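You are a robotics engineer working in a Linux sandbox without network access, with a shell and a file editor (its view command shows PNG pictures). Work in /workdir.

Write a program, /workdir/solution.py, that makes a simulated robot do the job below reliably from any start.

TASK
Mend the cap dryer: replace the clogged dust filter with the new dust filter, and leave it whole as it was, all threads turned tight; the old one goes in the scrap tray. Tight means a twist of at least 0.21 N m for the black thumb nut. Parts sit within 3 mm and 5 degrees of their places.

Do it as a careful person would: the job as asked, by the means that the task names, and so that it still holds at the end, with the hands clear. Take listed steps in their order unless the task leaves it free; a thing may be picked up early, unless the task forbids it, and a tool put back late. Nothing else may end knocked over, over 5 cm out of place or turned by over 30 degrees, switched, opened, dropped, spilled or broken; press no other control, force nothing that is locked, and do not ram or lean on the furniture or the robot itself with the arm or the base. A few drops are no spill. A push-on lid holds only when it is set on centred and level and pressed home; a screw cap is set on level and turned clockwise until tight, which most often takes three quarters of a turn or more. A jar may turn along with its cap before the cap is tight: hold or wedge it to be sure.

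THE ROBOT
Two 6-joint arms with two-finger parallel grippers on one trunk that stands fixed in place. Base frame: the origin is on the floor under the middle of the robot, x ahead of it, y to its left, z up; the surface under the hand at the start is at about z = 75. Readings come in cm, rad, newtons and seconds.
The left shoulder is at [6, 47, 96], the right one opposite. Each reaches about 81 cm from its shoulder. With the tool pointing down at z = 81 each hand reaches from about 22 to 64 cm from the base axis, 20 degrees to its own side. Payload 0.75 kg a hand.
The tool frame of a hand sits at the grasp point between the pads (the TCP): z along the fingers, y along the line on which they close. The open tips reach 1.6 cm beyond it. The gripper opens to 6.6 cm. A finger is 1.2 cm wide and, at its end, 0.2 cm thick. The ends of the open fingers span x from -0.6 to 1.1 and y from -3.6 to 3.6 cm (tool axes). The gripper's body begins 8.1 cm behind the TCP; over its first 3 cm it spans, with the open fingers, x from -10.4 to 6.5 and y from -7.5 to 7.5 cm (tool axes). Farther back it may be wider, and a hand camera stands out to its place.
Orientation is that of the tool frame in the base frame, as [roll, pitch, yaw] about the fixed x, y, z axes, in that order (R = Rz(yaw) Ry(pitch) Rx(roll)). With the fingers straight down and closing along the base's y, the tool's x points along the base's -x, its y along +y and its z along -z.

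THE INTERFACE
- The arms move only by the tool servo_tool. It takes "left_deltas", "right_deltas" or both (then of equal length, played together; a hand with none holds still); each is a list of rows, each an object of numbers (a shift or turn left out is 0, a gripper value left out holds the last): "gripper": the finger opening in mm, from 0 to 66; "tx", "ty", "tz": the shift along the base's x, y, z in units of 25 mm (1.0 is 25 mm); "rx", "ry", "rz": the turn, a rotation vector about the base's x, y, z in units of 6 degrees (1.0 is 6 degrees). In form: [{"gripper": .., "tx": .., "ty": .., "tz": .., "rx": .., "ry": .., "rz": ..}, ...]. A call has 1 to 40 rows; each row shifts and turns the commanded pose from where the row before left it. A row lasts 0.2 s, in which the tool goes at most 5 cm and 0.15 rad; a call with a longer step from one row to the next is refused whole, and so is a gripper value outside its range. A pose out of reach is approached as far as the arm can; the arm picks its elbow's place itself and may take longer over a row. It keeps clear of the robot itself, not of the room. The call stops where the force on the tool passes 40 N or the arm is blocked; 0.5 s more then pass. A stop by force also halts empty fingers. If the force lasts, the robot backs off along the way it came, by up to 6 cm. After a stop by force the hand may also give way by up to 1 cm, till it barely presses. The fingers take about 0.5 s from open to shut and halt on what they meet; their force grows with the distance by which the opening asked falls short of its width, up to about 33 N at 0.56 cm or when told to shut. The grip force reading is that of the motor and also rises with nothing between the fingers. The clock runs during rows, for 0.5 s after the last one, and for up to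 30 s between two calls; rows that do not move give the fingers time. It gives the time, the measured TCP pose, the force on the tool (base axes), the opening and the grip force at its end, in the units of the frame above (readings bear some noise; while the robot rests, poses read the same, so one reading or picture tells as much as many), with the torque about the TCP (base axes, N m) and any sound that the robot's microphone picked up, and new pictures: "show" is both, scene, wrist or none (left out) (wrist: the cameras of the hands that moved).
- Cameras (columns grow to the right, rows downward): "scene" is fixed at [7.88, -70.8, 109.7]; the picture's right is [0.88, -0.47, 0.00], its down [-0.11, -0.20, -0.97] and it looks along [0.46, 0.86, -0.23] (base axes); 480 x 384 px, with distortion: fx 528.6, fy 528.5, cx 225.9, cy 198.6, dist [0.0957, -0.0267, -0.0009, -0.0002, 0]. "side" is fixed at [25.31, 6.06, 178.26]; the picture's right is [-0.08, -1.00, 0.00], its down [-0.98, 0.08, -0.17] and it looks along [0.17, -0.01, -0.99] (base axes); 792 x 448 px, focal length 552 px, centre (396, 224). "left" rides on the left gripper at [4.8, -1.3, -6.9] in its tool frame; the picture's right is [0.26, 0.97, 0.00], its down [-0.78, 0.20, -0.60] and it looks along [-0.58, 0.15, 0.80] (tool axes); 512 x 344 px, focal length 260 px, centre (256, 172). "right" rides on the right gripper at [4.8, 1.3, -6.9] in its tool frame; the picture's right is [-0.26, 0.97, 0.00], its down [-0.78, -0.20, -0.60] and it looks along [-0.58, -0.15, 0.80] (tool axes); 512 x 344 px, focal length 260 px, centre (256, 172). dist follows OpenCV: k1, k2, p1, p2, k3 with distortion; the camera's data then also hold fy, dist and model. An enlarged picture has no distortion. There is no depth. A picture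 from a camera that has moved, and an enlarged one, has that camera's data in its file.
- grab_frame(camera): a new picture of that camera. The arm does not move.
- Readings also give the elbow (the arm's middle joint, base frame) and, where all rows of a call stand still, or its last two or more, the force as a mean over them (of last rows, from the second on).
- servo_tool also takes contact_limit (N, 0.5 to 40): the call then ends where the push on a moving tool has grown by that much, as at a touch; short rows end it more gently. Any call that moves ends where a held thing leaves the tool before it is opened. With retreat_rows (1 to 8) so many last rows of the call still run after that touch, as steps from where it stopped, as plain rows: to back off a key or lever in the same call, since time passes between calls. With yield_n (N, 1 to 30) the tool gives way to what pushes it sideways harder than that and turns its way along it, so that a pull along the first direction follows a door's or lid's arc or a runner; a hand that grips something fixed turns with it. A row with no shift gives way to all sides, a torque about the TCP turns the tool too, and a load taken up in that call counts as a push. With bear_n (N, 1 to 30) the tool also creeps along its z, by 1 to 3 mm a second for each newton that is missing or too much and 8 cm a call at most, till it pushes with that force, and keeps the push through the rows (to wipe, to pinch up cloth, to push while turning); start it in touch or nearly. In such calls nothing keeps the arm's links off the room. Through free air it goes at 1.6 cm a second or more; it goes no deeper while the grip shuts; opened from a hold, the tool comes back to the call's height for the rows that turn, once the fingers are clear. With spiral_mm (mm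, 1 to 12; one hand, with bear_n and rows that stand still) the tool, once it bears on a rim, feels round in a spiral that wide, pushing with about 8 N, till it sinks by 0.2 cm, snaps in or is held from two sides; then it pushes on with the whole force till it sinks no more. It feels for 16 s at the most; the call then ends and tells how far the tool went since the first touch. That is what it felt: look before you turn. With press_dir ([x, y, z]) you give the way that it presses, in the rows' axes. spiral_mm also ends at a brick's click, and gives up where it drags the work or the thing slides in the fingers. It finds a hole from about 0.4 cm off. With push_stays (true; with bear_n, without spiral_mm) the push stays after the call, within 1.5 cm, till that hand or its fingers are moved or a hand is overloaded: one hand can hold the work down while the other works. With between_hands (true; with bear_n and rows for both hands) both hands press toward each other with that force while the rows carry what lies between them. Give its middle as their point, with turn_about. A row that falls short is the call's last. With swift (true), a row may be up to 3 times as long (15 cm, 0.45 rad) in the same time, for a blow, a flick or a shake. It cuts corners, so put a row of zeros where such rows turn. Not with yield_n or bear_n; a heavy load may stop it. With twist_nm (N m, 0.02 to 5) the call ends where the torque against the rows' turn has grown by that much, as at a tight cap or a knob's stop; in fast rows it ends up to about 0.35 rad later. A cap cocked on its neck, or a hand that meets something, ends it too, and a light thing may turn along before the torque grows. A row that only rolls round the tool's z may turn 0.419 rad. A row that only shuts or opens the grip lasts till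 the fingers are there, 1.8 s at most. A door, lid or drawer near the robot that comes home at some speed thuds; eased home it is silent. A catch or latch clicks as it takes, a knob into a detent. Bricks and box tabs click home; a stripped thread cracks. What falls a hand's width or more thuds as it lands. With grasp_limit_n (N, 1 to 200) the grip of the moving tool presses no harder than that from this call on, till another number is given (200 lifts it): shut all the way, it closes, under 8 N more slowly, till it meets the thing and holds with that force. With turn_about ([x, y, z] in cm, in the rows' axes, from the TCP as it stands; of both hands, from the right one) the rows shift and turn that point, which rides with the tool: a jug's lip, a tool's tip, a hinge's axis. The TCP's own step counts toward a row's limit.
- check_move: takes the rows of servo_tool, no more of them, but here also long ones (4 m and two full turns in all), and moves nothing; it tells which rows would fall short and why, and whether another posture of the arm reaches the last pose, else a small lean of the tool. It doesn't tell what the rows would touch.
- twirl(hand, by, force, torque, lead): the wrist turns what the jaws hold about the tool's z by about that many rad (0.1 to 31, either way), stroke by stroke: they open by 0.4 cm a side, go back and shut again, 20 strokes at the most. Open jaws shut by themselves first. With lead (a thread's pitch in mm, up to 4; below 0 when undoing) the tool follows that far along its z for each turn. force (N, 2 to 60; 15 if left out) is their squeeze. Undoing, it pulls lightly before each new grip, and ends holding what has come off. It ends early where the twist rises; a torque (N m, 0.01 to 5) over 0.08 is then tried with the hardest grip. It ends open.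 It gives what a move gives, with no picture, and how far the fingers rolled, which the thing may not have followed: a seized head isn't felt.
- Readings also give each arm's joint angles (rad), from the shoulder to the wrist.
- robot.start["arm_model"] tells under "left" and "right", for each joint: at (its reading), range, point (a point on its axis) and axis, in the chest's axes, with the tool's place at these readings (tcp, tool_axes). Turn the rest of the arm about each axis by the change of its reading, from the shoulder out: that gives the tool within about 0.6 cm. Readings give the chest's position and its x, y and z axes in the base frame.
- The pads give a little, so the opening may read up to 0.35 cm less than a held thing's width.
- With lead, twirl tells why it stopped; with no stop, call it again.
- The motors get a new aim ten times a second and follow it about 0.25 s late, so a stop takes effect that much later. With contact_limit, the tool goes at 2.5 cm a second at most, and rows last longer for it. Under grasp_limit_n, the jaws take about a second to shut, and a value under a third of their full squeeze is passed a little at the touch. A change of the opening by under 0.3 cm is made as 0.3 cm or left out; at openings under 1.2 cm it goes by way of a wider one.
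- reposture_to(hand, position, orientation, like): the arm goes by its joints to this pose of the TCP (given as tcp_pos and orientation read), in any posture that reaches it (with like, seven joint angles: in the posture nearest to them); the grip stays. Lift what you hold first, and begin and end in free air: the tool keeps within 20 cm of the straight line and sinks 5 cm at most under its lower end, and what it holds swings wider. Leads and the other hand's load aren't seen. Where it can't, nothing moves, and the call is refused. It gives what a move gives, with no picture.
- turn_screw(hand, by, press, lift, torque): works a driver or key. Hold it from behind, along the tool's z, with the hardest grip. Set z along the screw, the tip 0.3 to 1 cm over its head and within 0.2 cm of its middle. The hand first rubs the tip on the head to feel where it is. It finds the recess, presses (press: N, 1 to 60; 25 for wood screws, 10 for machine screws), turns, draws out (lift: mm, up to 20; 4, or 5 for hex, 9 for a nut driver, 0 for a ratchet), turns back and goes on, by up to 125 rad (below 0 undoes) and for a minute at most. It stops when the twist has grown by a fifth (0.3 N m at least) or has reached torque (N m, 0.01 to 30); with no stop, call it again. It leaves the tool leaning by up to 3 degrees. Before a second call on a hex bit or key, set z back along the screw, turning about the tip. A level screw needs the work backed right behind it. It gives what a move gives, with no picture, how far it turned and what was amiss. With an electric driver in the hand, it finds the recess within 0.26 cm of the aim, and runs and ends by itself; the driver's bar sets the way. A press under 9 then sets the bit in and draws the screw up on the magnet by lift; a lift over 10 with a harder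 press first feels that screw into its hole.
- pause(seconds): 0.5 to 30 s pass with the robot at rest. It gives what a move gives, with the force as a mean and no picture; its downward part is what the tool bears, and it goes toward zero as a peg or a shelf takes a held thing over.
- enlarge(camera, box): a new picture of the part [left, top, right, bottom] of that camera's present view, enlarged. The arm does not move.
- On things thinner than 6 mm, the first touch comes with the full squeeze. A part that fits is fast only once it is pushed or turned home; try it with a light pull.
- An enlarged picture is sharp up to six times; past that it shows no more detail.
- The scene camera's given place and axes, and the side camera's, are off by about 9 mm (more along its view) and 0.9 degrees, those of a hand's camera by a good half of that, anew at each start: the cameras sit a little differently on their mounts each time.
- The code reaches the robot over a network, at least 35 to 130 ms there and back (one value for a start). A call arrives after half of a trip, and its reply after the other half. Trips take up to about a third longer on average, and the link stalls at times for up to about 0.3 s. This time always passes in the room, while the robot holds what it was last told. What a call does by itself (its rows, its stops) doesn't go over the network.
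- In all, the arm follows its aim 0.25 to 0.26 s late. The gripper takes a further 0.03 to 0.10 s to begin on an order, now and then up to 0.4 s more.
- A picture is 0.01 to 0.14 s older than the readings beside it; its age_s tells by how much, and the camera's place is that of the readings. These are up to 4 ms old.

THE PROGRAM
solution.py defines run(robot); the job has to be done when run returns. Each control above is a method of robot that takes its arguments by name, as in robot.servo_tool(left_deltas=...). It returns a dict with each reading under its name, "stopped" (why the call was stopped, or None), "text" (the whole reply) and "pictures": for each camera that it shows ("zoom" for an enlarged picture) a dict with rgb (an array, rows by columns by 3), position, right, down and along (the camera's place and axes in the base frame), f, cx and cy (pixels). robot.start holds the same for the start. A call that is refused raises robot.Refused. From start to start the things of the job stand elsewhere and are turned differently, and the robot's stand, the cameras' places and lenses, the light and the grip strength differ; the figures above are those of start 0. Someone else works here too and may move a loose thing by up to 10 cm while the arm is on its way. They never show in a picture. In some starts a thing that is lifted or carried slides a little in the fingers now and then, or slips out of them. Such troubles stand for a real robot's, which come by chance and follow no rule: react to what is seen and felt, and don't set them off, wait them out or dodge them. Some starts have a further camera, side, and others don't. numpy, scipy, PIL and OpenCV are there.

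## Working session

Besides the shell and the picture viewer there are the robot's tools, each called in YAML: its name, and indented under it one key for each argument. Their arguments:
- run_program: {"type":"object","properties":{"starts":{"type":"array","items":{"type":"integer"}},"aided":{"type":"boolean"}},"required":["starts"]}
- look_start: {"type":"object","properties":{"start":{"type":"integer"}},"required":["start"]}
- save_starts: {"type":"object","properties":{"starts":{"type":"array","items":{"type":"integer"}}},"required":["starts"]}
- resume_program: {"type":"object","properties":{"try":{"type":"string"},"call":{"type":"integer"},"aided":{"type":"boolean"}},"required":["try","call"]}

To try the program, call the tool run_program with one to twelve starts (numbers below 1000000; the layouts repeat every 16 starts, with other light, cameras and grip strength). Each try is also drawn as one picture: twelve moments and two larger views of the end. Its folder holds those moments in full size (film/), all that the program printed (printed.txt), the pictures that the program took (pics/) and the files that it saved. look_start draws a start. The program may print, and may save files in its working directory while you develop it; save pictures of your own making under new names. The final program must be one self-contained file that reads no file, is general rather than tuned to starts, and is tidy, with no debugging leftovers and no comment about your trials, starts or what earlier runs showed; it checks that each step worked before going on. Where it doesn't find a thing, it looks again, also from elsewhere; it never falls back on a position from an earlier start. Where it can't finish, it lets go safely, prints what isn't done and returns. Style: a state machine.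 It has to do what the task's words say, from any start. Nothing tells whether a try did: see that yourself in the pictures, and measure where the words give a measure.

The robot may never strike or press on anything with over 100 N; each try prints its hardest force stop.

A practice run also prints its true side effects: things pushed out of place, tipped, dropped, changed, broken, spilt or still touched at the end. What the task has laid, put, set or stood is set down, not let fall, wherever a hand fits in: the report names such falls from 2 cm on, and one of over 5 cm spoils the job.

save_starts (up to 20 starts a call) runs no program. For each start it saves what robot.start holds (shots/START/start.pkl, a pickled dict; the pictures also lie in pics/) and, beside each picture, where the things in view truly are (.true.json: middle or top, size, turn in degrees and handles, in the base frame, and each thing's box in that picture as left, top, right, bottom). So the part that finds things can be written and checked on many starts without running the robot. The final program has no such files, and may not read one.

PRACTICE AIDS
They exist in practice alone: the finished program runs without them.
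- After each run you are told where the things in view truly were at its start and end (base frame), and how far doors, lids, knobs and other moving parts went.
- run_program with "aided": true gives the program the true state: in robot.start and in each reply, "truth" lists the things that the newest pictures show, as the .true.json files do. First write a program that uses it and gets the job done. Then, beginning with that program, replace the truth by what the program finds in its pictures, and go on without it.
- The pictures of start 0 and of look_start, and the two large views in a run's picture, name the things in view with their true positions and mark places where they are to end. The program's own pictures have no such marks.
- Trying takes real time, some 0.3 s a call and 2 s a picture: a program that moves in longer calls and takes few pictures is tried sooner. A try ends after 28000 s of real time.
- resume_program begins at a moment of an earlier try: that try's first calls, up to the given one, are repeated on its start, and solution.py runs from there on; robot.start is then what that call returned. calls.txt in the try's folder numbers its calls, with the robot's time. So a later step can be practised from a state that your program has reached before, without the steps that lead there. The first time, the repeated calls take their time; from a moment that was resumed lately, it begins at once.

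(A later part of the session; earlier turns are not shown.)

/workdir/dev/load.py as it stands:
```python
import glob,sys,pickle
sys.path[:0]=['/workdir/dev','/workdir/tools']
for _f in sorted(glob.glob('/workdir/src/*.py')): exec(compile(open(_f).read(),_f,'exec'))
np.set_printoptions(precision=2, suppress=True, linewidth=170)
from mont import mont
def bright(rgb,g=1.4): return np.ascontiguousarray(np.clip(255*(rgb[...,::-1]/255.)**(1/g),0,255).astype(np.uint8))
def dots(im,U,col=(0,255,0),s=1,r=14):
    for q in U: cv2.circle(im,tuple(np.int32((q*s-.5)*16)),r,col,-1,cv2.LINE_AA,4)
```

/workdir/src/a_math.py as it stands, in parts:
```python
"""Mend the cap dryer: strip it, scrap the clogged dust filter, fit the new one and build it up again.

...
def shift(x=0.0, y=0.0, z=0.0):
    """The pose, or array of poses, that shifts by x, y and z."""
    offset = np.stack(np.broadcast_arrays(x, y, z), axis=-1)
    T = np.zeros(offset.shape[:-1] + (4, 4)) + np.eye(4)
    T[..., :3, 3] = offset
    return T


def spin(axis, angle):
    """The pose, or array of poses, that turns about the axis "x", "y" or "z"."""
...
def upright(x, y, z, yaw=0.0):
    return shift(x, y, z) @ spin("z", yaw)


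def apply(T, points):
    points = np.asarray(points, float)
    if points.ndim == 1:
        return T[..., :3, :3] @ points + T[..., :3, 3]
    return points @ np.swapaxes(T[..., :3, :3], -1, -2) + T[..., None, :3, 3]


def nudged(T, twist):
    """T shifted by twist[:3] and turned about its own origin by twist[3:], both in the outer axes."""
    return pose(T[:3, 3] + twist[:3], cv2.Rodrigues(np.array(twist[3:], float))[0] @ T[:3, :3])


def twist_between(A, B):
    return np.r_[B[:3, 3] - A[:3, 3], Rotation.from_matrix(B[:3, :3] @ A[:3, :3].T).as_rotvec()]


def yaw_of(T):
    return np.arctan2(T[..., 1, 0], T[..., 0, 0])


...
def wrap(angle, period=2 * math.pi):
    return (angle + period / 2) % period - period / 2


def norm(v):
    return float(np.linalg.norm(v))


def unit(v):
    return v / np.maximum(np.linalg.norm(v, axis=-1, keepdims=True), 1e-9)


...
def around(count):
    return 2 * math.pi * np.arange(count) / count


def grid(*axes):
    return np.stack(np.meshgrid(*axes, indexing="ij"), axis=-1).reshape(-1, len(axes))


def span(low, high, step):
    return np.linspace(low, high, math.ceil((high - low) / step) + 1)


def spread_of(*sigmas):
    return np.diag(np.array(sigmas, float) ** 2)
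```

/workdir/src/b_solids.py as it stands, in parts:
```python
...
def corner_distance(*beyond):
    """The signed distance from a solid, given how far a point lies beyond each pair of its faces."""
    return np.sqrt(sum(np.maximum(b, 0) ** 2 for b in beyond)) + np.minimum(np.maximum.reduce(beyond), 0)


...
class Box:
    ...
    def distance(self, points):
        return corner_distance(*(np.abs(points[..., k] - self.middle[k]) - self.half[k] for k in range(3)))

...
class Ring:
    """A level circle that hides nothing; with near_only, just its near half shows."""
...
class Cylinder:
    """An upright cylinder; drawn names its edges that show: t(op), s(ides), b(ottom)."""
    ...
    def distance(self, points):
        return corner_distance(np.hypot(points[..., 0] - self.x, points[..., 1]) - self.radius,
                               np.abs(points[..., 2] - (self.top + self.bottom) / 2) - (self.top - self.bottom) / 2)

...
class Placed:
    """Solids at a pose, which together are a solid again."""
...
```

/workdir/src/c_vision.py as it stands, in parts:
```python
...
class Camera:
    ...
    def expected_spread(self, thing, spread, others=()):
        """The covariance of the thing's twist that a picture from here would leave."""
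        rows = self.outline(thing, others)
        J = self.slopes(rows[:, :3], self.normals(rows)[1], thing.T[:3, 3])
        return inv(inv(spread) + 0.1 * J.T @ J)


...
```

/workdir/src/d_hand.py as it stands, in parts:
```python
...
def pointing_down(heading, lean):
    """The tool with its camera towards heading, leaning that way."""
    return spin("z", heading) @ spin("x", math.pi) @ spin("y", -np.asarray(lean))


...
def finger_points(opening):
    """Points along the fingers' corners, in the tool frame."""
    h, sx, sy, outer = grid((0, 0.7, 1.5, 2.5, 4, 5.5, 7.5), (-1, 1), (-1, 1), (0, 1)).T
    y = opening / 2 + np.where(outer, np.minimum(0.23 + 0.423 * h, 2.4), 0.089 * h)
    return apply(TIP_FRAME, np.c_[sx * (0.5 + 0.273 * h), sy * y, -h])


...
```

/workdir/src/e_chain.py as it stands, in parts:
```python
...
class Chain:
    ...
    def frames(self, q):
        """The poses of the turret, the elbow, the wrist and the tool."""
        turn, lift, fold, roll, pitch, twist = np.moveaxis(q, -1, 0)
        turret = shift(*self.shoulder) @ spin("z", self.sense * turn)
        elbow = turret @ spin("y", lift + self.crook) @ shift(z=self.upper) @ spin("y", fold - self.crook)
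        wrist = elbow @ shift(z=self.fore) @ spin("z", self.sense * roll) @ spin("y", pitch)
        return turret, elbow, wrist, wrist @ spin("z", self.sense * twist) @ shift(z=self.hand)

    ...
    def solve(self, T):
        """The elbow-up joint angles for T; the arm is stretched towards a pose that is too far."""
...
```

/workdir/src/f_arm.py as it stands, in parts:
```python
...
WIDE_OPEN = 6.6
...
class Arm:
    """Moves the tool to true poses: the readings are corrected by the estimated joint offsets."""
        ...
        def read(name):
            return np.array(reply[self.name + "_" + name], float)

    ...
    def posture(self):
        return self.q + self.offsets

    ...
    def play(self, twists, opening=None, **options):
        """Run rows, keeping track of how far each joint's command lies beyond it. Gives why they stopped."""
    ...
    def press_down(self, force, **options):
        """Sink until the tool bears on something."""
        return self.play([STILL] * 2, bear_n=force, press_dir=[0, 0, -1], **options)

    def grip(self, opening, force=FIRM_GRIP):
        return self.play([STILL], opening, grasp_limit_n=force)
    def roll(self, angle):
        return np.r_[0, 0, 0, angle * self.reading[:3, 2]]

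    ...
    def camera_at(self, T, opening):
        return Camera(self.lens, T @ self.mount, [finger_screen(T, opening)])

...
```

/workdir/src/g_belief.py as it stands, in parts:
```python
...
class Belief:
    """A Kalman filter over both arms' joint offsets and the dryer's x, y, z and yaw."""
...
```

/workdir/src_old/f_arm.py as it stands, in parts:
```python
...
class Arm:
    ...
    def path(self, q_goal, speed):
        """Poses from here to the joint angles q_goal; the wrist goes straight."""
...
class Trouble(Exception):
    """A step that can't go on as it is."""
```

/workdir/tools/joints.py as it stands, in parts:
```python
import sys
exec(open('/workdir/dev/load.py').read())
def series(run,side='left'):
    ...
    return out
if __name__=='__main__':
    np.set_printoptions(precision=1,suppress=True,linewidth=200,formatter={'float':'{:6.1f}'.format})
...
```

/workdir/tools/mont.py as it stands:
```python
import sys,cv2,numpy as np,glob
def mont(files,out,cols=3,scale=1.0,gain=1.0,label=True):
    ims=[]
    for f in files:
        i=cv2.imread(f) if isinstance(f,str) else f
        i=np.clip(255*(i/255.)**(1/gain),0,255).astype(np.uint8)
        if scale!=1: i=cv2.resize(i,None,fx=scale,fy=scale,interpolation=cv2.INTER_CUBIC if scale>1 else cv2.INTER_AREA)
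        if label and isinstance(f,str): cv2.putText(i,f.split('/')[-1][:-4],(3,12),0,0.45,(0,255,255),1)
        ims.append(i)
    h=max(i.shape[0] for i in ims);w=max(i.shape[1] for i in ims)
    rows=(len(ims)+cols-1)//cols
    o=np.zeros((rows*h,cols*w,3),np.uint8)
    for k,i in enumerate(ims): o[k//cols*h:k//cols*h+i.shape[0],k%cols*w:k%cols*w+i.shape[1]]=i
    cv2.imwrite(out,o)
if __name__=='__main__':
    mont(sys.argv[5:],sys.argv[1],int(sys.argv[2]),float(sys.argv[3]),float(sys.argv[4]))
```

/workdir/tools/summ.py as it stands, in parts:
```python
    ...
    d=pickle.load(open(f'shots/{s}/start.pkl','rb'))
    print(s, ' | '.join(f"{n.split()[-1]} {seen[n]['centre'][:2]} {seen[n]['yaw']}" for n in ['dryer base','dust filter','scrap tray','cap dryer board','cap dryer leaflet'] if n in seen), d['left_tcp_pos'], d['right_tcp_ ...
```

```bash
cd /workdir && python3 - <<'E'
import re
s=open('src/f_arm.py').read()
s=s.replace('''        return self.play([STILL] * 2, bear_n=force, press_dir=[0, 0, -1], **options)
''','''        self.play([STILL] * 2, bear_n=force, press_dir=[0, 0, -1], **options)
        self.slack = np.zeros(6)
''')
open('src/f_arm.py','w').write(s)
E
cat > src/h_parts.py <<'E'
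# ---------------------------------------------------------------- the dryer's parts, and what stands round them

BOARD_TOP = 75.8
BOARD_HALF = np.array([17.5, 32.0])
BOARD = [Box(*BOARD_HALF, -0.8, 0.0, top_only=True)]
TRAY = [Box(6.25, 6.25, 0.0, 2.5, top_only=True)]
TRAY_FLOOR = 0.4

STUD_X = 8.2
BASE = Box(10.5, 5.75, 0.25, 5.5, 0.7)
POST = Cylinder(0.37, 5.5, 11.5, drawn="")
STUDS = {x: Cylinder(0.3, 5.5, 7.0, x, "st") for x in (-STUD_X, STUD_X)}


class Site(enum.Enum):
    DRYER, BOARD, TRAY, HAND = range(4)


class Part:
    """A part that is gripped across an upright round handle. Heights are above its foot, or the dryer's."""

    round, yaw_cost = True, 0.5
    entries = ()   # heights at which it has to find a hole or a pin on its way to its seat

    def __init__(self, name, seat_x, seat_z):
        self.name, self.seat = name, shift(seat_x, 0.0, seat_z)
        self.site, self.pose = Site.DRYER, None

    @property
    def gape(self):
        return self.width + 1.6


class Disc(Part):
    width, entries, clear = 2.08, (11.5,), 12.6

    def __init__(self, name, seat_z, thickness, inner):
        super().__init__(name, 0.0, seat_z)
        self.grip, self.top = thickness + 0.85, thickness + 1.3
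        self.hull = [Cylinder(3.585, 0.0, thickness), Cylinder(1.1, thickness, self.top, drawn="ts")]
        self.solids = self.hull + [Ring(inner, thickness), Ring(0.44, self.top)]


class Hood(Part):
    round, yaw_cost = False, math.inf
    width, grip, top, entries, clear = 3.45, 11.2, 13.5, (10.4, 7.2), 12.6
    hull = [Cylinder(4.17, 0.0, 7.0), Cylinder(1.8, 7.0, 12.7, drawn="sb"), Cylinder(1.55, 12.7, 13.5, drawn="t"),
            Box(9.68, 1.5, 0.0, 0.5, top_only=True)]
    solids = hull + [Ring(1.38, 13.5), Ring(0.37, 0.5, STUD_X), Ring(0.37, 0.5, -STUD_X)]


class Cage(Part):
    yaw_cost = 1.5
    width, grip, top, entries, clear = 2.01, 6.8, 7.8, (15.2,), 20.0
    hull = [Cylinder(7.7, 0.0, 2.5), Cylinder(6.3, 2.5, 4.6), Cylinder(4.2, 4.6, 5.95), Cylinder(1.03, 5.95, 7.8)]
    solids = [Ring(7.68, 0.6), Ring(7.18, 0.6), Ring(2.18, 5.95), hull[-1]]


class Nut(Part):
    yaw_cost = 0.0
    width, grip, top, entries, clear = 2.5, 1.0, 1.4, (7.2,), 9.0
    hull = [Cylinder(1.37, 0.35, 1.4)]
    solids = hull + [Ring(0.33, 1.4)]
    tight_z, loose_z, thread_turns = 6.0, 6.6, 6.2

    def __init__(self, name, seat_x):
        super().__init__(name, seat_x, self.tight_z)
        self.threaded = True

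    def lies_at(self, z):
        self.seat = shift(self.seat[0, 3], 0.0, z)


class Bench:
    """Where everything is."""

    def __init__(self, belief):
        self.belief, self.board, self.tray = belief, None, None
        self.cage, self.hood = Cage("dome cage", 0.0, 13.4), Hood("air hood", 0.0, 5.5)
        self.nuts = [Nut("first thumb nut", -STUD_X), Nut("second thumb nut", STUD_X)]
        self.guard, self.charcoal = Disc("filter guard", 10.0, 0.4, 3.25), Disc("charcoal filter", 8.0, 0.7, 3.36)
        self.clogged, self.fresh = Disc("clogged dust filter", 5.5, 1.2, 3.36), Disc("new dust filter", 5.5, 1.2, 3.36)
        self.fresh.site = None
        self.parts = [self.cage, *self.nuts, self.hood, self.guard, self.charcoal, self.clogged, self.fresh]

    @property
    def dryer(self):
        return self.belief.dryer

    def pose_of(self, part):
        return self.dryer @ part.seat if part.site is Site.DRYER else part.pose

    def standing(self, but=None):
        return [part for part in self.parts if part.site not in (None, Site.HAND) and part is not but]

    def screens(self, but=None):
        """What may hide a thing from a camera."""
        return [Placed([BASE], self.dryer)] + [Placed(p.solids, self.pose_of(p)) for p in self.standing(but)]

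    def dryer_model(self, but=None):
        """The solids by which the dryer is known in a picture, and the things that only hide it."""
        outer = [p for p in (self.cage, self.hood, *self.nuts) if p.site is Site.DRYER and p is not but]
        studs = [STUDS[nut.seat[0, 3]] for nut in self.nuts if nut.site is not Site.DRYER]
        return ([BASE, *studs] + [Placed(p.solids, p.seat) for p in outer],
                [Placed(p.solids, self.pose_of(p)) for p in self.standing() if p not in outer])

    def obstacles(self, but=None, tray=True):
        things = [Placed([BASE, POST, *STUDS.values()], self.dryer)]
        things += [Placed(part.hull, self.pose_of(part)) for part in self.standing(but)]
        return things + ([Placed(TRAY, self.tray)] if tray else [])

    def room_at(self, points, but=None, tray=True):
        """The distance from each point to the nearest thing. Off the board it allows for boxes and a leaflet."""
        if self.board is None:
            return points[..., 2] - (BOARD_TOP + 23.0)
        x, y, z = np.moveaxis(apply(inv(self.board), points), -1, 0)
        beside = corner_distance(BOARD_HALF[1] + 2.0 - np.abs(y), z - 11.0)
        behind = corner_distance(BOARD_HALF[0] + 3.5 + 0.25 * z - x, z - 26.0)
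        return np.minimum.reduce([z, beside, behind] + [thing.distance(points) for thing in self.obstacles(but, tray)])

    def margin_at(self, points):
        """How far each point lies within the board's edge."""
        return (BOARD_HALF - np.abs(apply(inv(self.board), points)[..., :2])).min(axis=-1)
E
cat > src/i_plan.py <<'E'
# ---------------------------------------------------------------- planning

HEADINGS = around(24)
LEANS = np.radians(np.arange(-35, 36, 5))
STROKE_HEIGHT = 1.0   # of the pads above a nut's foot
NUT_GAPE = 3.8


def skin_of(part):
    return np.vstack([solid.skin() for solid in part.hull])


class Planner:
    """Chooses postures, grasps, places and routes by their cost; what can't be done costs infinitely much."""

    def __init__(self, bench):
        self.bench = bench

    def arm_room(self, arm, q, **leaving_out):
        """The least distance of the gripper's body, wrist and forearm from anything, for each posture."""
        _, elbow, wrist, tool = arm.chain.frames(q)
        limbs = np.concatenate([apply(wrist, np.outer((0, 3, 6), UP)),
                                apply(elbow, np.outer((0, 7, 14, 20, 25), UP))], axis=-2)
        return np.minimum(self.bench.room_at(apply(tool, arm.body), **leaving_out).min(axis=-1),
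                          self.bench.room_at(limbs, **leaving_out).min(axis=-1) - 4.0)

    def pose_cost(self, arm, tools, opening, **leaving_out):
        """The cost of standing at each of the tool poses."""
        q = arm.chain.solve(tools)
        cost = arm.chain.strain(q)
        open_to = np.isfinite(cost)
        if open_to.any():
            body = self.arm_room(arm, q[open_to], **leaving_out)
            fingers = self.bench.room_at(apply(tools[open_to], finger_points(opening)), **leaving_out).min(axis=-1)
            cost[open_to] += np.where((body > 0.45) & (fingers > 0.12), 2 * np.maximum(1.5 - body, 0) ** 2, np.inf)
        return cost

    def place_cost(self, arm, part, poses, holds, site):
        """The cost of lifting the part from poses, or lowering it to them; holds are its poses in the tool frame."""
        tools = poses @ inv(holds)
        tops = [part.clear + 0.5 - part.seat[2, 3]] if site is Site.DRYER else [4.0 if site is Site.TRAY else 2.5]
        costs = [self.pose_cost(arm, shift(z=rise) @ tools, part.gape, but=part, tray=site is not Site.TRAY)
                 for rise in [0.0] + tops]
        return np.maximum(*costs)

    def blur(self, arm, part, tool, hold):
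        """How badly a picture from this pose would show the held part's place over the dryer."""
        camera, held = arm.camera_at(tool, part.width), Placed(part.solids, tool @ hold)
        solids, others = self.bench.dryer_model(but=part)
        bars = [Placed(part.hull, held.T)] + [other for other in others if other.solids is not part.solids]
        prior = spread_of(0.4, 0.4, 0.2, 0.01, 0.01, 0.04)
        dryer = camera.expected_spread(Placed(solids, self.bench.dryer), prior, bars)
        own = camera.expected_spread(held, prior)
        return tuple(math.sqrt(s[0, 0] + s[1, 1] + (0 if part.round and s is own else STUD_X ** 2 * s[5, 5]))
                     for s in (dryer, own))

    def with_sight(self, arm, part, cost, poses, holds):
        """The costs with that of the view added, for the cheapest of the ways to hold the part over its seat."""
        poses, holds = (np.broadcast_to(T, cost.shape + (4, 4)).reshape(-1, 4, 4) for T in (poses, holds))
        total, lift = np.full(cost.size, np.inf), shift(z=part.clear - part.seat[2, 3])
        for k in np.argsort(cost, axis=None)[:120]:
            if cost.flat[k] < total.min() + (0 if part.round else 3):
                dryer, own = self.blur(arm, part, lift @ poses[k] @ inv(holds[k]), holds[k])
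                total[k] = cost.flat[k] + min(4 * dryer, 1.0) + 10 * own
        return total.reshape(cost.shape)

    def grasps(self, arm, part, site):
        """The ways for the arm to take the part to the site, as (cost, hold), the cheapest first."""
        holds = inv(shift(z=part.grip) @ pointing_down(HEADINGS[:, None], LEANS) @ shift(*-PADS))
        here = self.bench.pose_of(part)
        fits = Placed(part.hull, np.eye(4)).distance(apply(inv(holds), arm.body)).min(axis=-1) > 0.5
        cost = np.where(fits, 4 * LEANS ** 2, np.inf) + self.place_cost(arm, part, here, holds, part.site)
        if site is not Site.BOARD:
            there = self.place_cost(arm, part, self.goal(part, site), holds, site)
            cost = cost + np.minimum(there, there.min(axis=0) + (part.yaw_cost if site is Site.DRYER else 0))
        if not part.round:
            cost = self.with_sight(arm, part, cost, self.goal(part, Site.DRYER), holds)
        cost, holds = cost.ravel(), holds.reshape(-1, 4, 4)
        return [(cost[k], holds[k]) for k in np.argsort(cost)[:12] if np.isfinite(cost[k])]

    def goal(self, part, site):
        return self.bench.dryer @ part.seat if site is Site.DRYER else self.bench.tray @ shift(z=TRAY_FLOOR)

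    def placing(self, arm, part, hold, site, taker=None):
        """The cost and the pose of the best way to put the held part at the site."""
        if site is Site.BOARD:
            poses, cost = self.free_spots(part, taker or arm)
        else:
            poses = self.goal(part, site) @ spin("z", HEADINGS)
            cost = np.where(HEADINGS == 0, 0.0, part.yaw_cost if site is Site.DRYER else 0.0)
        rough = cost + arm.chain.strain(arm.chain.solve(poses @ inv(hold)))
        likely = np.argsort(rough)[:400]
        poses, cost = poses[likely], cost[likely] + self.place_cost(arm, part, poses[likely], hold, site)
        if site is Site.DRYER:
            cost = self.with_sight(arm, part, cost, poses, hold)
        return cost.min(), poses[cost.argmin()]

    def free_spots(self, part, taker):
        """Poses on the board where the part may wait till the taker fetches it, with their costs."""
        bench, skin = self.bench, skin_of(part)
        x, y = grid(span(-16, 16, 1.5), span(-30.5, 30.5, 1.5)).T
        spots = shift(*apply(bench.board, np.c_[x, y, 0 * x]).T[:2], BOARD_TOP)
        poses = spots[:, None] @ spin("z", HEADINGS)
        points = apply(poses[:, :1 if part.round else None], skin[skin[:, 2] < 3] * (1, 1, 0) + 0.4 * UP)
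        room = np.minimum.reduce([thing.distance(points).min(axis=-1) for thing in bench.obstacles(but=part)])
        centre = np.minimum.reduce([thing.distance(spots[:, :3, 3] + 0.4 * UP) for thing in bench.obstacles(but=part)])
        margin = bench.margin_at(points).min(axis=-1)
        free = (room > 1.5) & (margin > 1.0) & (centre[:, None] > max(skin[:, 1].max() + 1.5, 4.5))
        cost = np.where(free, 0.15 * np.maximum(4.5 - room, 0) ** 2 + 0.2 * np.maximum(2.5 - margin, 0) ** 2, np.inf)
        if part.top > 9:
            for T in (bench.dryer, bench.tray, bench.pose_of(bench.fresh)):
                cost += 0.03 * np.maximum(17 - np.linalg.norm(spots[:, :2, 3] - T[:2, 3], axis=-1), 0)[:, None] ** 2
        away = taker.chain.shoulder - spots[:, :3, 3]
        leans = LEANS[LEANS >= 0]
        tools = shift(z=part.grip + 3) @ spots[:, None] @ pointing_down(np.arctan2(away[:, 1:2], away[:, :1]), leans)
        reach = (taker.chain.strain(taker.chain.solve(tools @ shift(*-PADS))) + 4 * leans ** 2).min(axis=1)
        cost = cost + (reach + 0.015 * np.linalg.norm(spots[:, :3, 3] - bench.dryer[:3, 3], axis=-1))[:, None]
        return poses.reshape(-1, 4, 4), np.broadcast_to(cost, poses.shape[:2]).ravel()

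    def transfer(self, arms, part, site, busy):
        """The arm, hold, site and taker for the part's next move; by way of the board if no arm does it alone."""
        ways = [(site, None)] + [(Site.BOARD, taker) for taker in self.takers(arms, part, site)]
        for target, taker in ways:
            options = [(cost + 0.5 * (arm is not busy), arm, hold)
                       for arm in arms for cost, hold in self.grasps(arm, part, target)]
            best = (np.inf,)
            for cost, arm, hold in sorted(options, key=lambda option: option[0])[:16:1 if target is site else 2]:
                if cost + 1.0 < best[0]:
                    total = cost + self.placing(arm, part, hold, target, taker)[0]
                    best = min(best, (total, arm, hold), key=lambda option: option[0])
            if np.isfinite(best[0]):
                return best[1], best[2], target, taker
        raise Trouble("no arm can move the %s" % part.name)

    def takers(self, arms, part, site):
        """The arms that could put the part at the site, the handiest first."""
        if site is Site.BOARD:
            return []
        holds = inv(shift(z=part.grip) @ pointing_down(HEADINGS[:, None], LEANS) @ shift(*-PADS))
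        costs = {arm: (self.place_cost(arm, part, self.goal(part, site), holds, site) + 4 * LEANS ** 2).min()
                 for arm in arms}
        return sorted((arm for arm in arms if np.isfinite(costs[arm])), key=costs.get)

    def strokes(self, arms, nut, busy):
        """The arm, the tool's pose in the dryer's frame at mid-stroke, and the sweep, for turning the nut."""
        rolls, leans = around(60), np.radians([0, 4, 8, 11, 14, 17, 20])
        tools = (shift(nut.seat[0, 3], 0, nut.tight_z + STROKE_HEIGHT) @ pointing_down(around(16)[:, None], leans)
                 )[:, :, None] @ spin("z", rolls) @ shift(z=-PADS[2])
        best = (np.inf,)
        for arm in arms:
            cost = self.pose_cost(arm, self.bench.dryer @ tools, NUT_GAPE, but=nut)
            cost = np.maximum(cost, arm.chain.strain(arm.chain.solve(shift(z=1.0) @ self.bench.dryer @ tools)))
            cost += 30 * tools[..., 2, 1] ** 2 + 8 * leans[:, None] ** 2 + 0.5 * (arm is not busy)
            above = np.maximum(*(self.pose_cost(arm, shift(z=z) @ self.bench.dryer @ tools[:, :, ::2], NUT_GAPE)
                                 for z in (1.5, 3.0))).repeat(2, axis=-1)
            worst = cost
            for half in range(1, 8):
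                worst = np.maximum.reduce([worst, np.roll(cost, half, axis=-1), np.roll(cost, -half, axis=-1)])
                total = worst + 0.3 * above + 9.0 / half
                if half > 1 and total.min() < best[0]:
                    best = (total.min(), arm, tools.reshape(-1, 4, 4)[total.argmin()], 2 * rolls[half])
        if not np.isfinite(best[0]):
            raise Trouble("no arm can turn the %s" % nut.name)
        return best[1:]

    def peek(self, arm, part, hold, seat):
        """A pose near the seat from which the dryer shows well beside the held part."""
        over = shift(z=part.clear + 0.5 - part.seat[2, 3]) @ seat @ inv(hold)
        moves = [(0.0, 0.0, 0.0)] + [(r * math.cos(a), r * math.sin(a), z) for a in around(8)
                                     for r, z in ((3.5, 1.0), (7.0, 1.0), (11.0, 1.0))]
        tools = shift(*np.transpose(moves)) @ over
        cost = self.pose_cost(arm, tools, part.width) + 0.04 * np.linalg.norm(moves, axis=1)
        cost[1:][self.bench.room_at(apply(tools[1:] @ hold, skin_of(part))).min(axis=-1) < 1.4] = np.inf
        for k in np.flatnonzero(np.isfinite(cost)):
            cost[k] += 10 * self.blur(arm, part, tools[k], hold)[0]
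        return tools[cost.argmin()]

    def viewpoint(self, arm, point, height, used=()):
        """A pose from which the camera looks down on the point from that height, unlike the poses used so far."""
        tools = pointing_down(HEADINGS[:, None], LEANS).reshape(-1, 4, 4)
        rays = tools[:, :3, :3] @ arm.camera_at(np.eye(4), WIDE_OPEN).rays((256, 135))
        eyes = point + rays * (height / np.minimum(rays[:, 2:], -0.2))
        tools[:, :3, 3] = eyes - tools[:, :3, :3] @ arm.mount[:3, 3]
        cost = self.pose_cost(arm, tools, WIDE_OPEN) + 8 * (1 + unit(rays)[:, 2])
        cost += 0.15 * np.abs(arm.chain.solve(tools) - arm.posture)[:, 5]
        cost[self.bench.room_at(apply(tools, PADS)) < 4.0] = np.inf
        for T in used:
            cost += 2 * np.exp(-wrap(yaw_of(tools) - yaw_of(T)) ** 2)
        if not np.isfinite(cost.min()):
            raise Trouble("the %s hand can't get a view" % arm.name)
        return tools[cost.argmin()]

    def raised(self, arm, T, z):
        """Poses within reach with the pads at that height: one that leans further than T, one drawn inwards."""
        chain, T = arm.chain, shift(z=z - apply(T, PADS)[2]) @ T
        inward = unit((chain.shoulder - T[:3, 3]) * (1, 1, 0))
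        steps, turn = np.arange(25)[:, None], np.cross(UP, inward)
        leaning = np.array([nudged(T, np.r_[0, 0, 0, 0.03 * k * turn]) for k in steps])
        drawn = shift(*(0.7 * steps * inward).T) @ T
        return [poses[(chain.strain(chain.solve(poses)) + 0.1 * steps[:, 0]).argmin()] for poses in (leaning, drawn)]

    def route(self, arm, goal, opening, part=None, hold=None):
        """Tool poses that lead to the goal well clear of everything, no higher than need be."""
        points = finger_points(opening)
        if part:
            points = np.vstack([points, apply(hold, skin_of(part))])
        start = arm.T
        low, high = sorted(apply(T, PADS)[2] for T in (start, goal))
        ways = [[goal]]
        for z in [low, high] + list(np.arange(high + 2, max(high + 5, BOARD_TOP + 36), 2.0)):
            for A, B in zip(self.raised(arm, start, max(z, apply(start, PADS)[2])),
                            self.raised(arm, goal, max(z, apply(goal, PADS)[2]))):
                ways.append([T for T, end in ((A, start), (B, goal)) if norm(twist_between(T, end)) > 0.3] + [goal])
        best = (np.inf,)
        for way in ways:
            q = arm.chain.solve(np.array([start] + way))
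            tools = np.concatenate([arm.chain.path(a, b, 1.0) for a, b in zip(q, q[1:])])
            q = arm.chain.solve(tools)
            room = np.minimum(self.arm_room(arm, q), self.bench.room_at(apply(tools, points)).min(axis=-1))
            strain = np.minimum(arm.chain.strain(q), 30)
            length = np.linalg.norm(np.diff(tools[:, :3, 3], axis=0), axis=1).sum()
            cost = 0.04 * length + 0.2 * len(way) + 0.3 * (np.maximum(2.5 - room, 0) ** 2).sum() + 0.02 * strain.sum()
            if room.min() > min(0.5, room[0] - 0.2, room[-1] - 0.2) and cost < best[0]:
                best = (cost, way)
        if not np.isfinite(best[0]):
            raise Trouble("the %s hand finds no clear way" % arm.name)
        return best[1]
E
cat > tools/build.py <<'E'
import glob,sys
def source(): return '\n\n'.join(open(f).read() for f in sorted(glob.glob('/workdir/src/*.py')))
if __name__=='__main__':
    s=source()
    for extra in sys.argv[1:]:
        s+='\n\n'+(open(extra).read() if extra.endswith('.py') else extra+'\n')
    open('/workdir/solution.py','w').write(s); compile(s,'solution.py','exec'); print(len(s.split('\n')),'lines')
E
cat > dev/plan_test.py <<'E'
exec(open('/workdir/dev/load.py').read())
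import json,time,types
def truth(n):
    seen={}
    for f in glob.glob(f'/workdir/shots/{n}/pics/*.true.json'):
        for t in json.load(open(f))['things']: seen[t['name']]=t
    return seen
def setup(n):
    start=pickle.load(open(f'/workdir/shots/{n}/start.pkl','rb')); robot=types.SimpleNamespace(start=start)
    arms=[Arm(robot,'left'),Arm(robot,'right')]; B=Belief(arms); bench=Bench(B); t=truth(n)
    def P(name,dy=0): return upright(*t[name]['centre'][:2],BOARD_TOP,np.radians(t[name]['yaw']+dy))
    B.dryer=P('dryer base'); bench.board=P('cap dryer board',90); bench.tray=P('scrap tray'); bench.fresh.pose=P('dust filter'); bench.fresh.site=Site.BOARD
    return arms,bench,Planner(bench)
def lean(T): return np.degrees(np.arccos(-T[2,2]))
def jump(arm,T): arm.q=arm.chain.solve(T)
def draw(bench,name):
    im=np.full((500,800,3),255,np.uint8)
    def px(p): return np.int32(np.c_[400-8*p[:,1],650-8*p[:,0]])
    for sol,T in [(BOARD,bench.board),(TRAY,bench.tray),([BASE],bench.dryer)]+[(p.hull,bench.pose_of(p)) for p in bench.standing()]:
        for s in sol:
            for u in px(apply(T,s.skin())): cv2.circle(im,tuple(map(int,u)),1,(0,0,0),-1)
    cv2.putText(im,name,(10,30),0,1,(0,0,255),2); cv2.imwrite(f'/workdir/v/plan_{name}.png',im)
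def test(n,verbose=True):
    arms,b,pl=setup(n); busy=None; out=[]
    for a in arms: jump(a,shift(28,42*a.side,110)@pointing_down(np.pi,0))
    steps=[(b.cage,Site.BOARD),(b.nuts[0],Site.BOARD),(b.nuts[1],Site.BOARD),(b.hood,Site.BOARD),(b.guard,Site.BOARD),(b.charcoal,Site.BOARD),(b.clogged,Site.TRAY)]+[(p,Site.DRYER) for p in (b.fresh,b.charcoal,b.guard,b.hood,*b.nuts,b.cage)]
    def strokes(part):
        arm,T,sweep=pl.strokes(arms,part,busy); T=b.dryer@T; q=arm.chain.solve(T)
        w=pl.route(arm,shift(z=3)@T,3.8); jump(arm,shift(z=3)@T)
        print('   strokes',arm.name,'lean %.0f side %.0f sweep %.2f strain %.2f room %.2f way %d'%(lean(T),np.degrees(np.arcsin(T[2,1])),sweep,arm.chain.strain(q),pl.arm_room(arm,q),len(w)),q); return arm
    for part,site in steps:
        if isinstance(part,Nut) and site is Site.BOARD: busy=strokes(part); part.lies_at(6.6)
        while True:
            t0=time.time()
            arm,hold,target,taker=pl.transfer(arms,part,site,busy); busy=arm
            T=b.pose_of(part)@inv(hold); rise=part.clear+.5-part.seat[2,3] if part.site is Site.DRYER else 2.5
            w0=pl.route(arm,shift(z=max(rise,part.top-part.grip+2.5))@T,part.gape); jump(arm,shift(z=rise)@T); s0=arm.chain.strain(arm.q); r0=pl.arm_room(arm,arm.chain.solve(T),but=part)
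            part.site=Site.HAND
            c,P=pl.placing(arm,part,hold,target,taker); G=P@inv(hold); extra=''
            if target is Site.DRYER:
                pk=pl.peek(arm,part,hold,P); over=shift(z=part.clear+.5-part.seat[2,3])@G
                extra='peek %s blur %s over %s'%((pk-over)[:3,3],np.array(pl.blur(arm,part,pk,hold)),np.array(pl.blur(arm,part,over,hold)))
            else: pk=over=shift(z=4 if target is Site.TRAY else 2.5)@G
            w1=pl.route(arm,pk,part.width,part,hold); jump(arm,over)
            print(' %-19s %-5s -> %-5s lean %2.0f strain %.1f %.1f room %.1f %.1f cost %.1f at %s ways %d %d top %.0f %.1fs %s'%(part.name,arm.name,target.name,lean(T),s0,arm.chain.strain(arm.q),r0,pl.arm_room(arm,arm.chain.solve(G)),c,P[:2,3].round(0),len(w0),len(w1),max((W@hold)[2,3] for W in w1)-BOARD_TOP,time.time()-t0,extra))
            part.site=target; part.pose=P
            if target is site: break
        if isinstance(part,Nut) and site is Site.DRYER: busy=strokes(part); part.lies_at(6.0)
        if part is b.clogged: draw(b,str(n))
if __name__=='__main__':
    for n in map(int,sys.argv[1:]):
        print('LAYOUT',n)
        try: test(n)
        except Trouble as e: print('  !!!!',e)
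E
python3 dev/plan_test.py 4 0
```

```text
LAYOUT 4
 dome cage           left  -> BOARD lean  0 strain 0.0 0.0 room 8.6 7.0 cost 0.6 at [44. 31.] ways 1 3 top 22 2.2s 
   strokes left lean 14 side 0 sweep 1.47 strain 0.00 room 1.70 way 3 [0.65 0.34 1.91 0.31 0.81 1.79]
 first thumb nut     left  -> BOARD lean  5 strain 0.0 0.0 room 1.7 2.3 cost 0.2 at [24. 16.] ways 3 3 top 14 3.3s 
   strokes left lean 14 side 0 sweep 1.47 strain 0.12 room 1.10 way 3 [ 1.13  0.79  1.1  -0.22  1.37 -1.01]
 second thumb nut    left  -> BOARD lean  0 strain 0.0 0.0 room 2.5 2.2 cost 0.3 at [47. 16.] ways 3 3 top 22 3.3s 
 air hood            left  -> BOARD lean 10 strain 0.0 0.1 room 12.7 11.8 cost 1.9 at [25. -6.] ways 2 3 top 15 57.8s 
 filter guard        left  -> BOARD lean  0 strain 0.0 0.1 room 7.4 2.6 cost 1.1 at [25. 24.] ways 3 3 top 15 6.1s 
 charcoal filter     left  -> BOARD lean  0 strain 0.0 0.6 room 5.8 1.9 cost 1.3 at [47.  7.] ways 2 3 top 15 6.3s 
 clogged dust filter right -> TRAY  lean 20 strain 0.5 0.0 room 4.8 2.0 cost 0.0 at [ 46. -12.] ways 1 3 top 15 1.8s 
 new dust filter     left  -> DRYER lean  5 strain 0.0 0.0 room 4.8 3.8 cost 1.0 at [34. 10.] ways 3 3 top 15 2.9s peek [0. 0. 0.] blur [0.07 0.02] over [0.07 0.02]
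 charcoal filter     left  -> DRYER lean 10 strain 0.2 0.0 room 3.5 5.8 cost 0.7 at [34. 10.] ways 2 3 top 16 2.7s peek [0.  3.5 1. ] blur [0.1  0.02] over [0.12 0.02]
 filter guard        left  -> DRYER lean  5 strain 0.0 0.0 room 1.5 7.4 cost 0.4 at [34. 10.] ways 2 3 top 15 2.3s peek [0. 0. 0.] blur [0.07 0.02] over [0.07 0.02]
 air hood            left  -> DRYER lean 10 strain 0.1 0.0 room 11.8 12.7 cost 1.0 at [34. 10.] ways 2 3 top 15 3.1s peek [0. 0. 0.] blur [0.12 0.05] over [0.12 0.05]
 first thumb nut     left  -> DRYER lean  5 strain 0.0 0.0 room 2.3 1.7 cost 0.9 at [36. 18.] ways 2 3 top 14 2.0s peek [0. 0. 0.] blur [0.06 0.06] over [0.06 0.06]
   strokes left lean 14 side 0 sweep 1.47 strain 0.00 room 1.70 way 3 [0.65 0.34 1.91 0.31 0.81 1.79]
 second thumb nut    left  -> DRYER lean  5 strain 0.0 0.0 room 2.2 1.7 cost 0.9 at [32.  2.] ways 3 3 top 22 2.8s peek [0. 0. 0.] blur [0.06 0.06] over [0.06 0.06]
   strokes left lean 14 side 0 sweep 1.47 strain 0.12 room 1.10 way 3 [ 1.13  0.79  1.1  -0.22  1.37 -1.01]
 dome cage           left  -> DRYER lean  0 strain 0.0 0.0 room 6.9 8.6 cost 1.3 at [34. 10.] ways 3 1 top 22 2.3s peek [7.78 7.78 1.  ] blur [0.32 0.03] over [0.65 0.03]
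LAYOUT 0
 dome cage           left  -> BOARD lean 15 strain 0.1 0.0 room 8.2 6.2 cost 0.3 at [52. 25.] ways 1 3 top 23 1.3s 
   strokes left lean 14 side -3 sweep 1.05 strain 0.00 room 1.30 way 3 [0.75 0.48 1.68 0.18 0.78 2.29]
 first thumb nut     left  -> BOARD lean  0 strain 0.0 0.0 room 1.7 3.8 cost 0.2 at [35. 19.] ways 3 3 top 12 3.2s 
   strokes right lean 20 side 2 sweep 1.05 strain 1.15 room 3.88 way 1 [0.74 1.02 0.69 0.25 1.18 2.24]
 second thumb nut    right -> BOARD lean 25 strain 0.2 0.0 room 1.7 5.0 cost 0.2 at [33. -5.] ways 3 3 top 14 2.2s 
 air hood            right -> BOARD lean 35 strain 0.1 0.0 room 10.5 12.7 cost 0.3 at [ 36. -15.] ways 1 3 top 15 54.4s 
 filter guard        left  -> BOARD lean 10 strain 0.0 0.0 room 7.4 2.2 cost 1.4 at [33.  2.] ways 2 3 top 15 3.9s 
 charcoal filter     left  -> BOARD lean 10 strain 0.0 0.0 room 5.9 4.7 cost 1.5 at [39. 25.] ways 2 3 top 15 4.9s 
 clogged dust filter right -> TRAY  lean 25 strain 0.5 0.0 room 5.1 2.8 cost 0.1 at [ 55. -20.] ways 3 3 top 15 2.8s 
 new dust filter     left  -> DRYER lean 10 strain 0.0 0.1 room 1.6 4.3 cost 0.7 at [45.  6.] ways 2 3 top 15 3.2s peek [0. 0. 0.] blur [0.09 0.02] over [0.09 0.02]
 charcoal filter     left  -> DRYER lean  5 strain 0.0 0.1 room 3.1 5.8 cost 0.6 at [45.  6.] ways 1 3 top 15 2.5s peek [0. 0. 0.] blur [0.08 0.02] over [0.08 0.02]
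 filter guard        left  -> DRYER lean 10 strain 0.0 0.0 room 2.8 7.5 cost 0.5 at [45.  6.] ways 2 3 top 15 2.7s peek [0. 0. 0.] blur [0.08 0.02] over [0.08 0.02]
 air hood            left  -> DRYER lean 35 strain 1.5 0.0 room 6.3 12.4 cost 1.5 at [45.  6.] ways 3 3 top 16 2.6s peek [4.95 4.95 1.  ] blur [0.14 0.07] over [0.2  0.07]
 first thumb nut     left  -> DRYER lean  0 strain 0.0 0.0 room 3.2 1.7 cost 1.0 at [40. 12.] ways 2 3 top 12 2.6s peek [-2.47 -2.47  1.  ] blur [0.09 0.06] over [0.11 0.06]
   strokes left lean 14 side -3 sweep 1.05 strain 0.00 room 1.30 way 3 [0.75 0.48 1.68 0.18 0.78 2.29]
 second thumb nut    right -> DRYER lean 25 strain 0.0 0.3 room 5.0 4.2 cost 1.1 at [50. -1.] ways 1 1 top 10 3.3s peek [-2.47 -2.47  1.  ] blur [0.08 0.04] over [0.09 0.04]
   strokes right lean 20 side 2 sweep 1.05 strain 1.15 room 3.88 way 1 [0.74 1.02 0.69 0.25 1.18 2.24]
 dome cage           left  -> DRYER lean 15 strain 0.0 0.1 room 6.2 8.2 cost 1.5 at [45.  6.] ways 3 1 top 22 2.2s peek [7.78 7.78 1.  ] blur [0.47 0.04] over [0.65 0.04]
```

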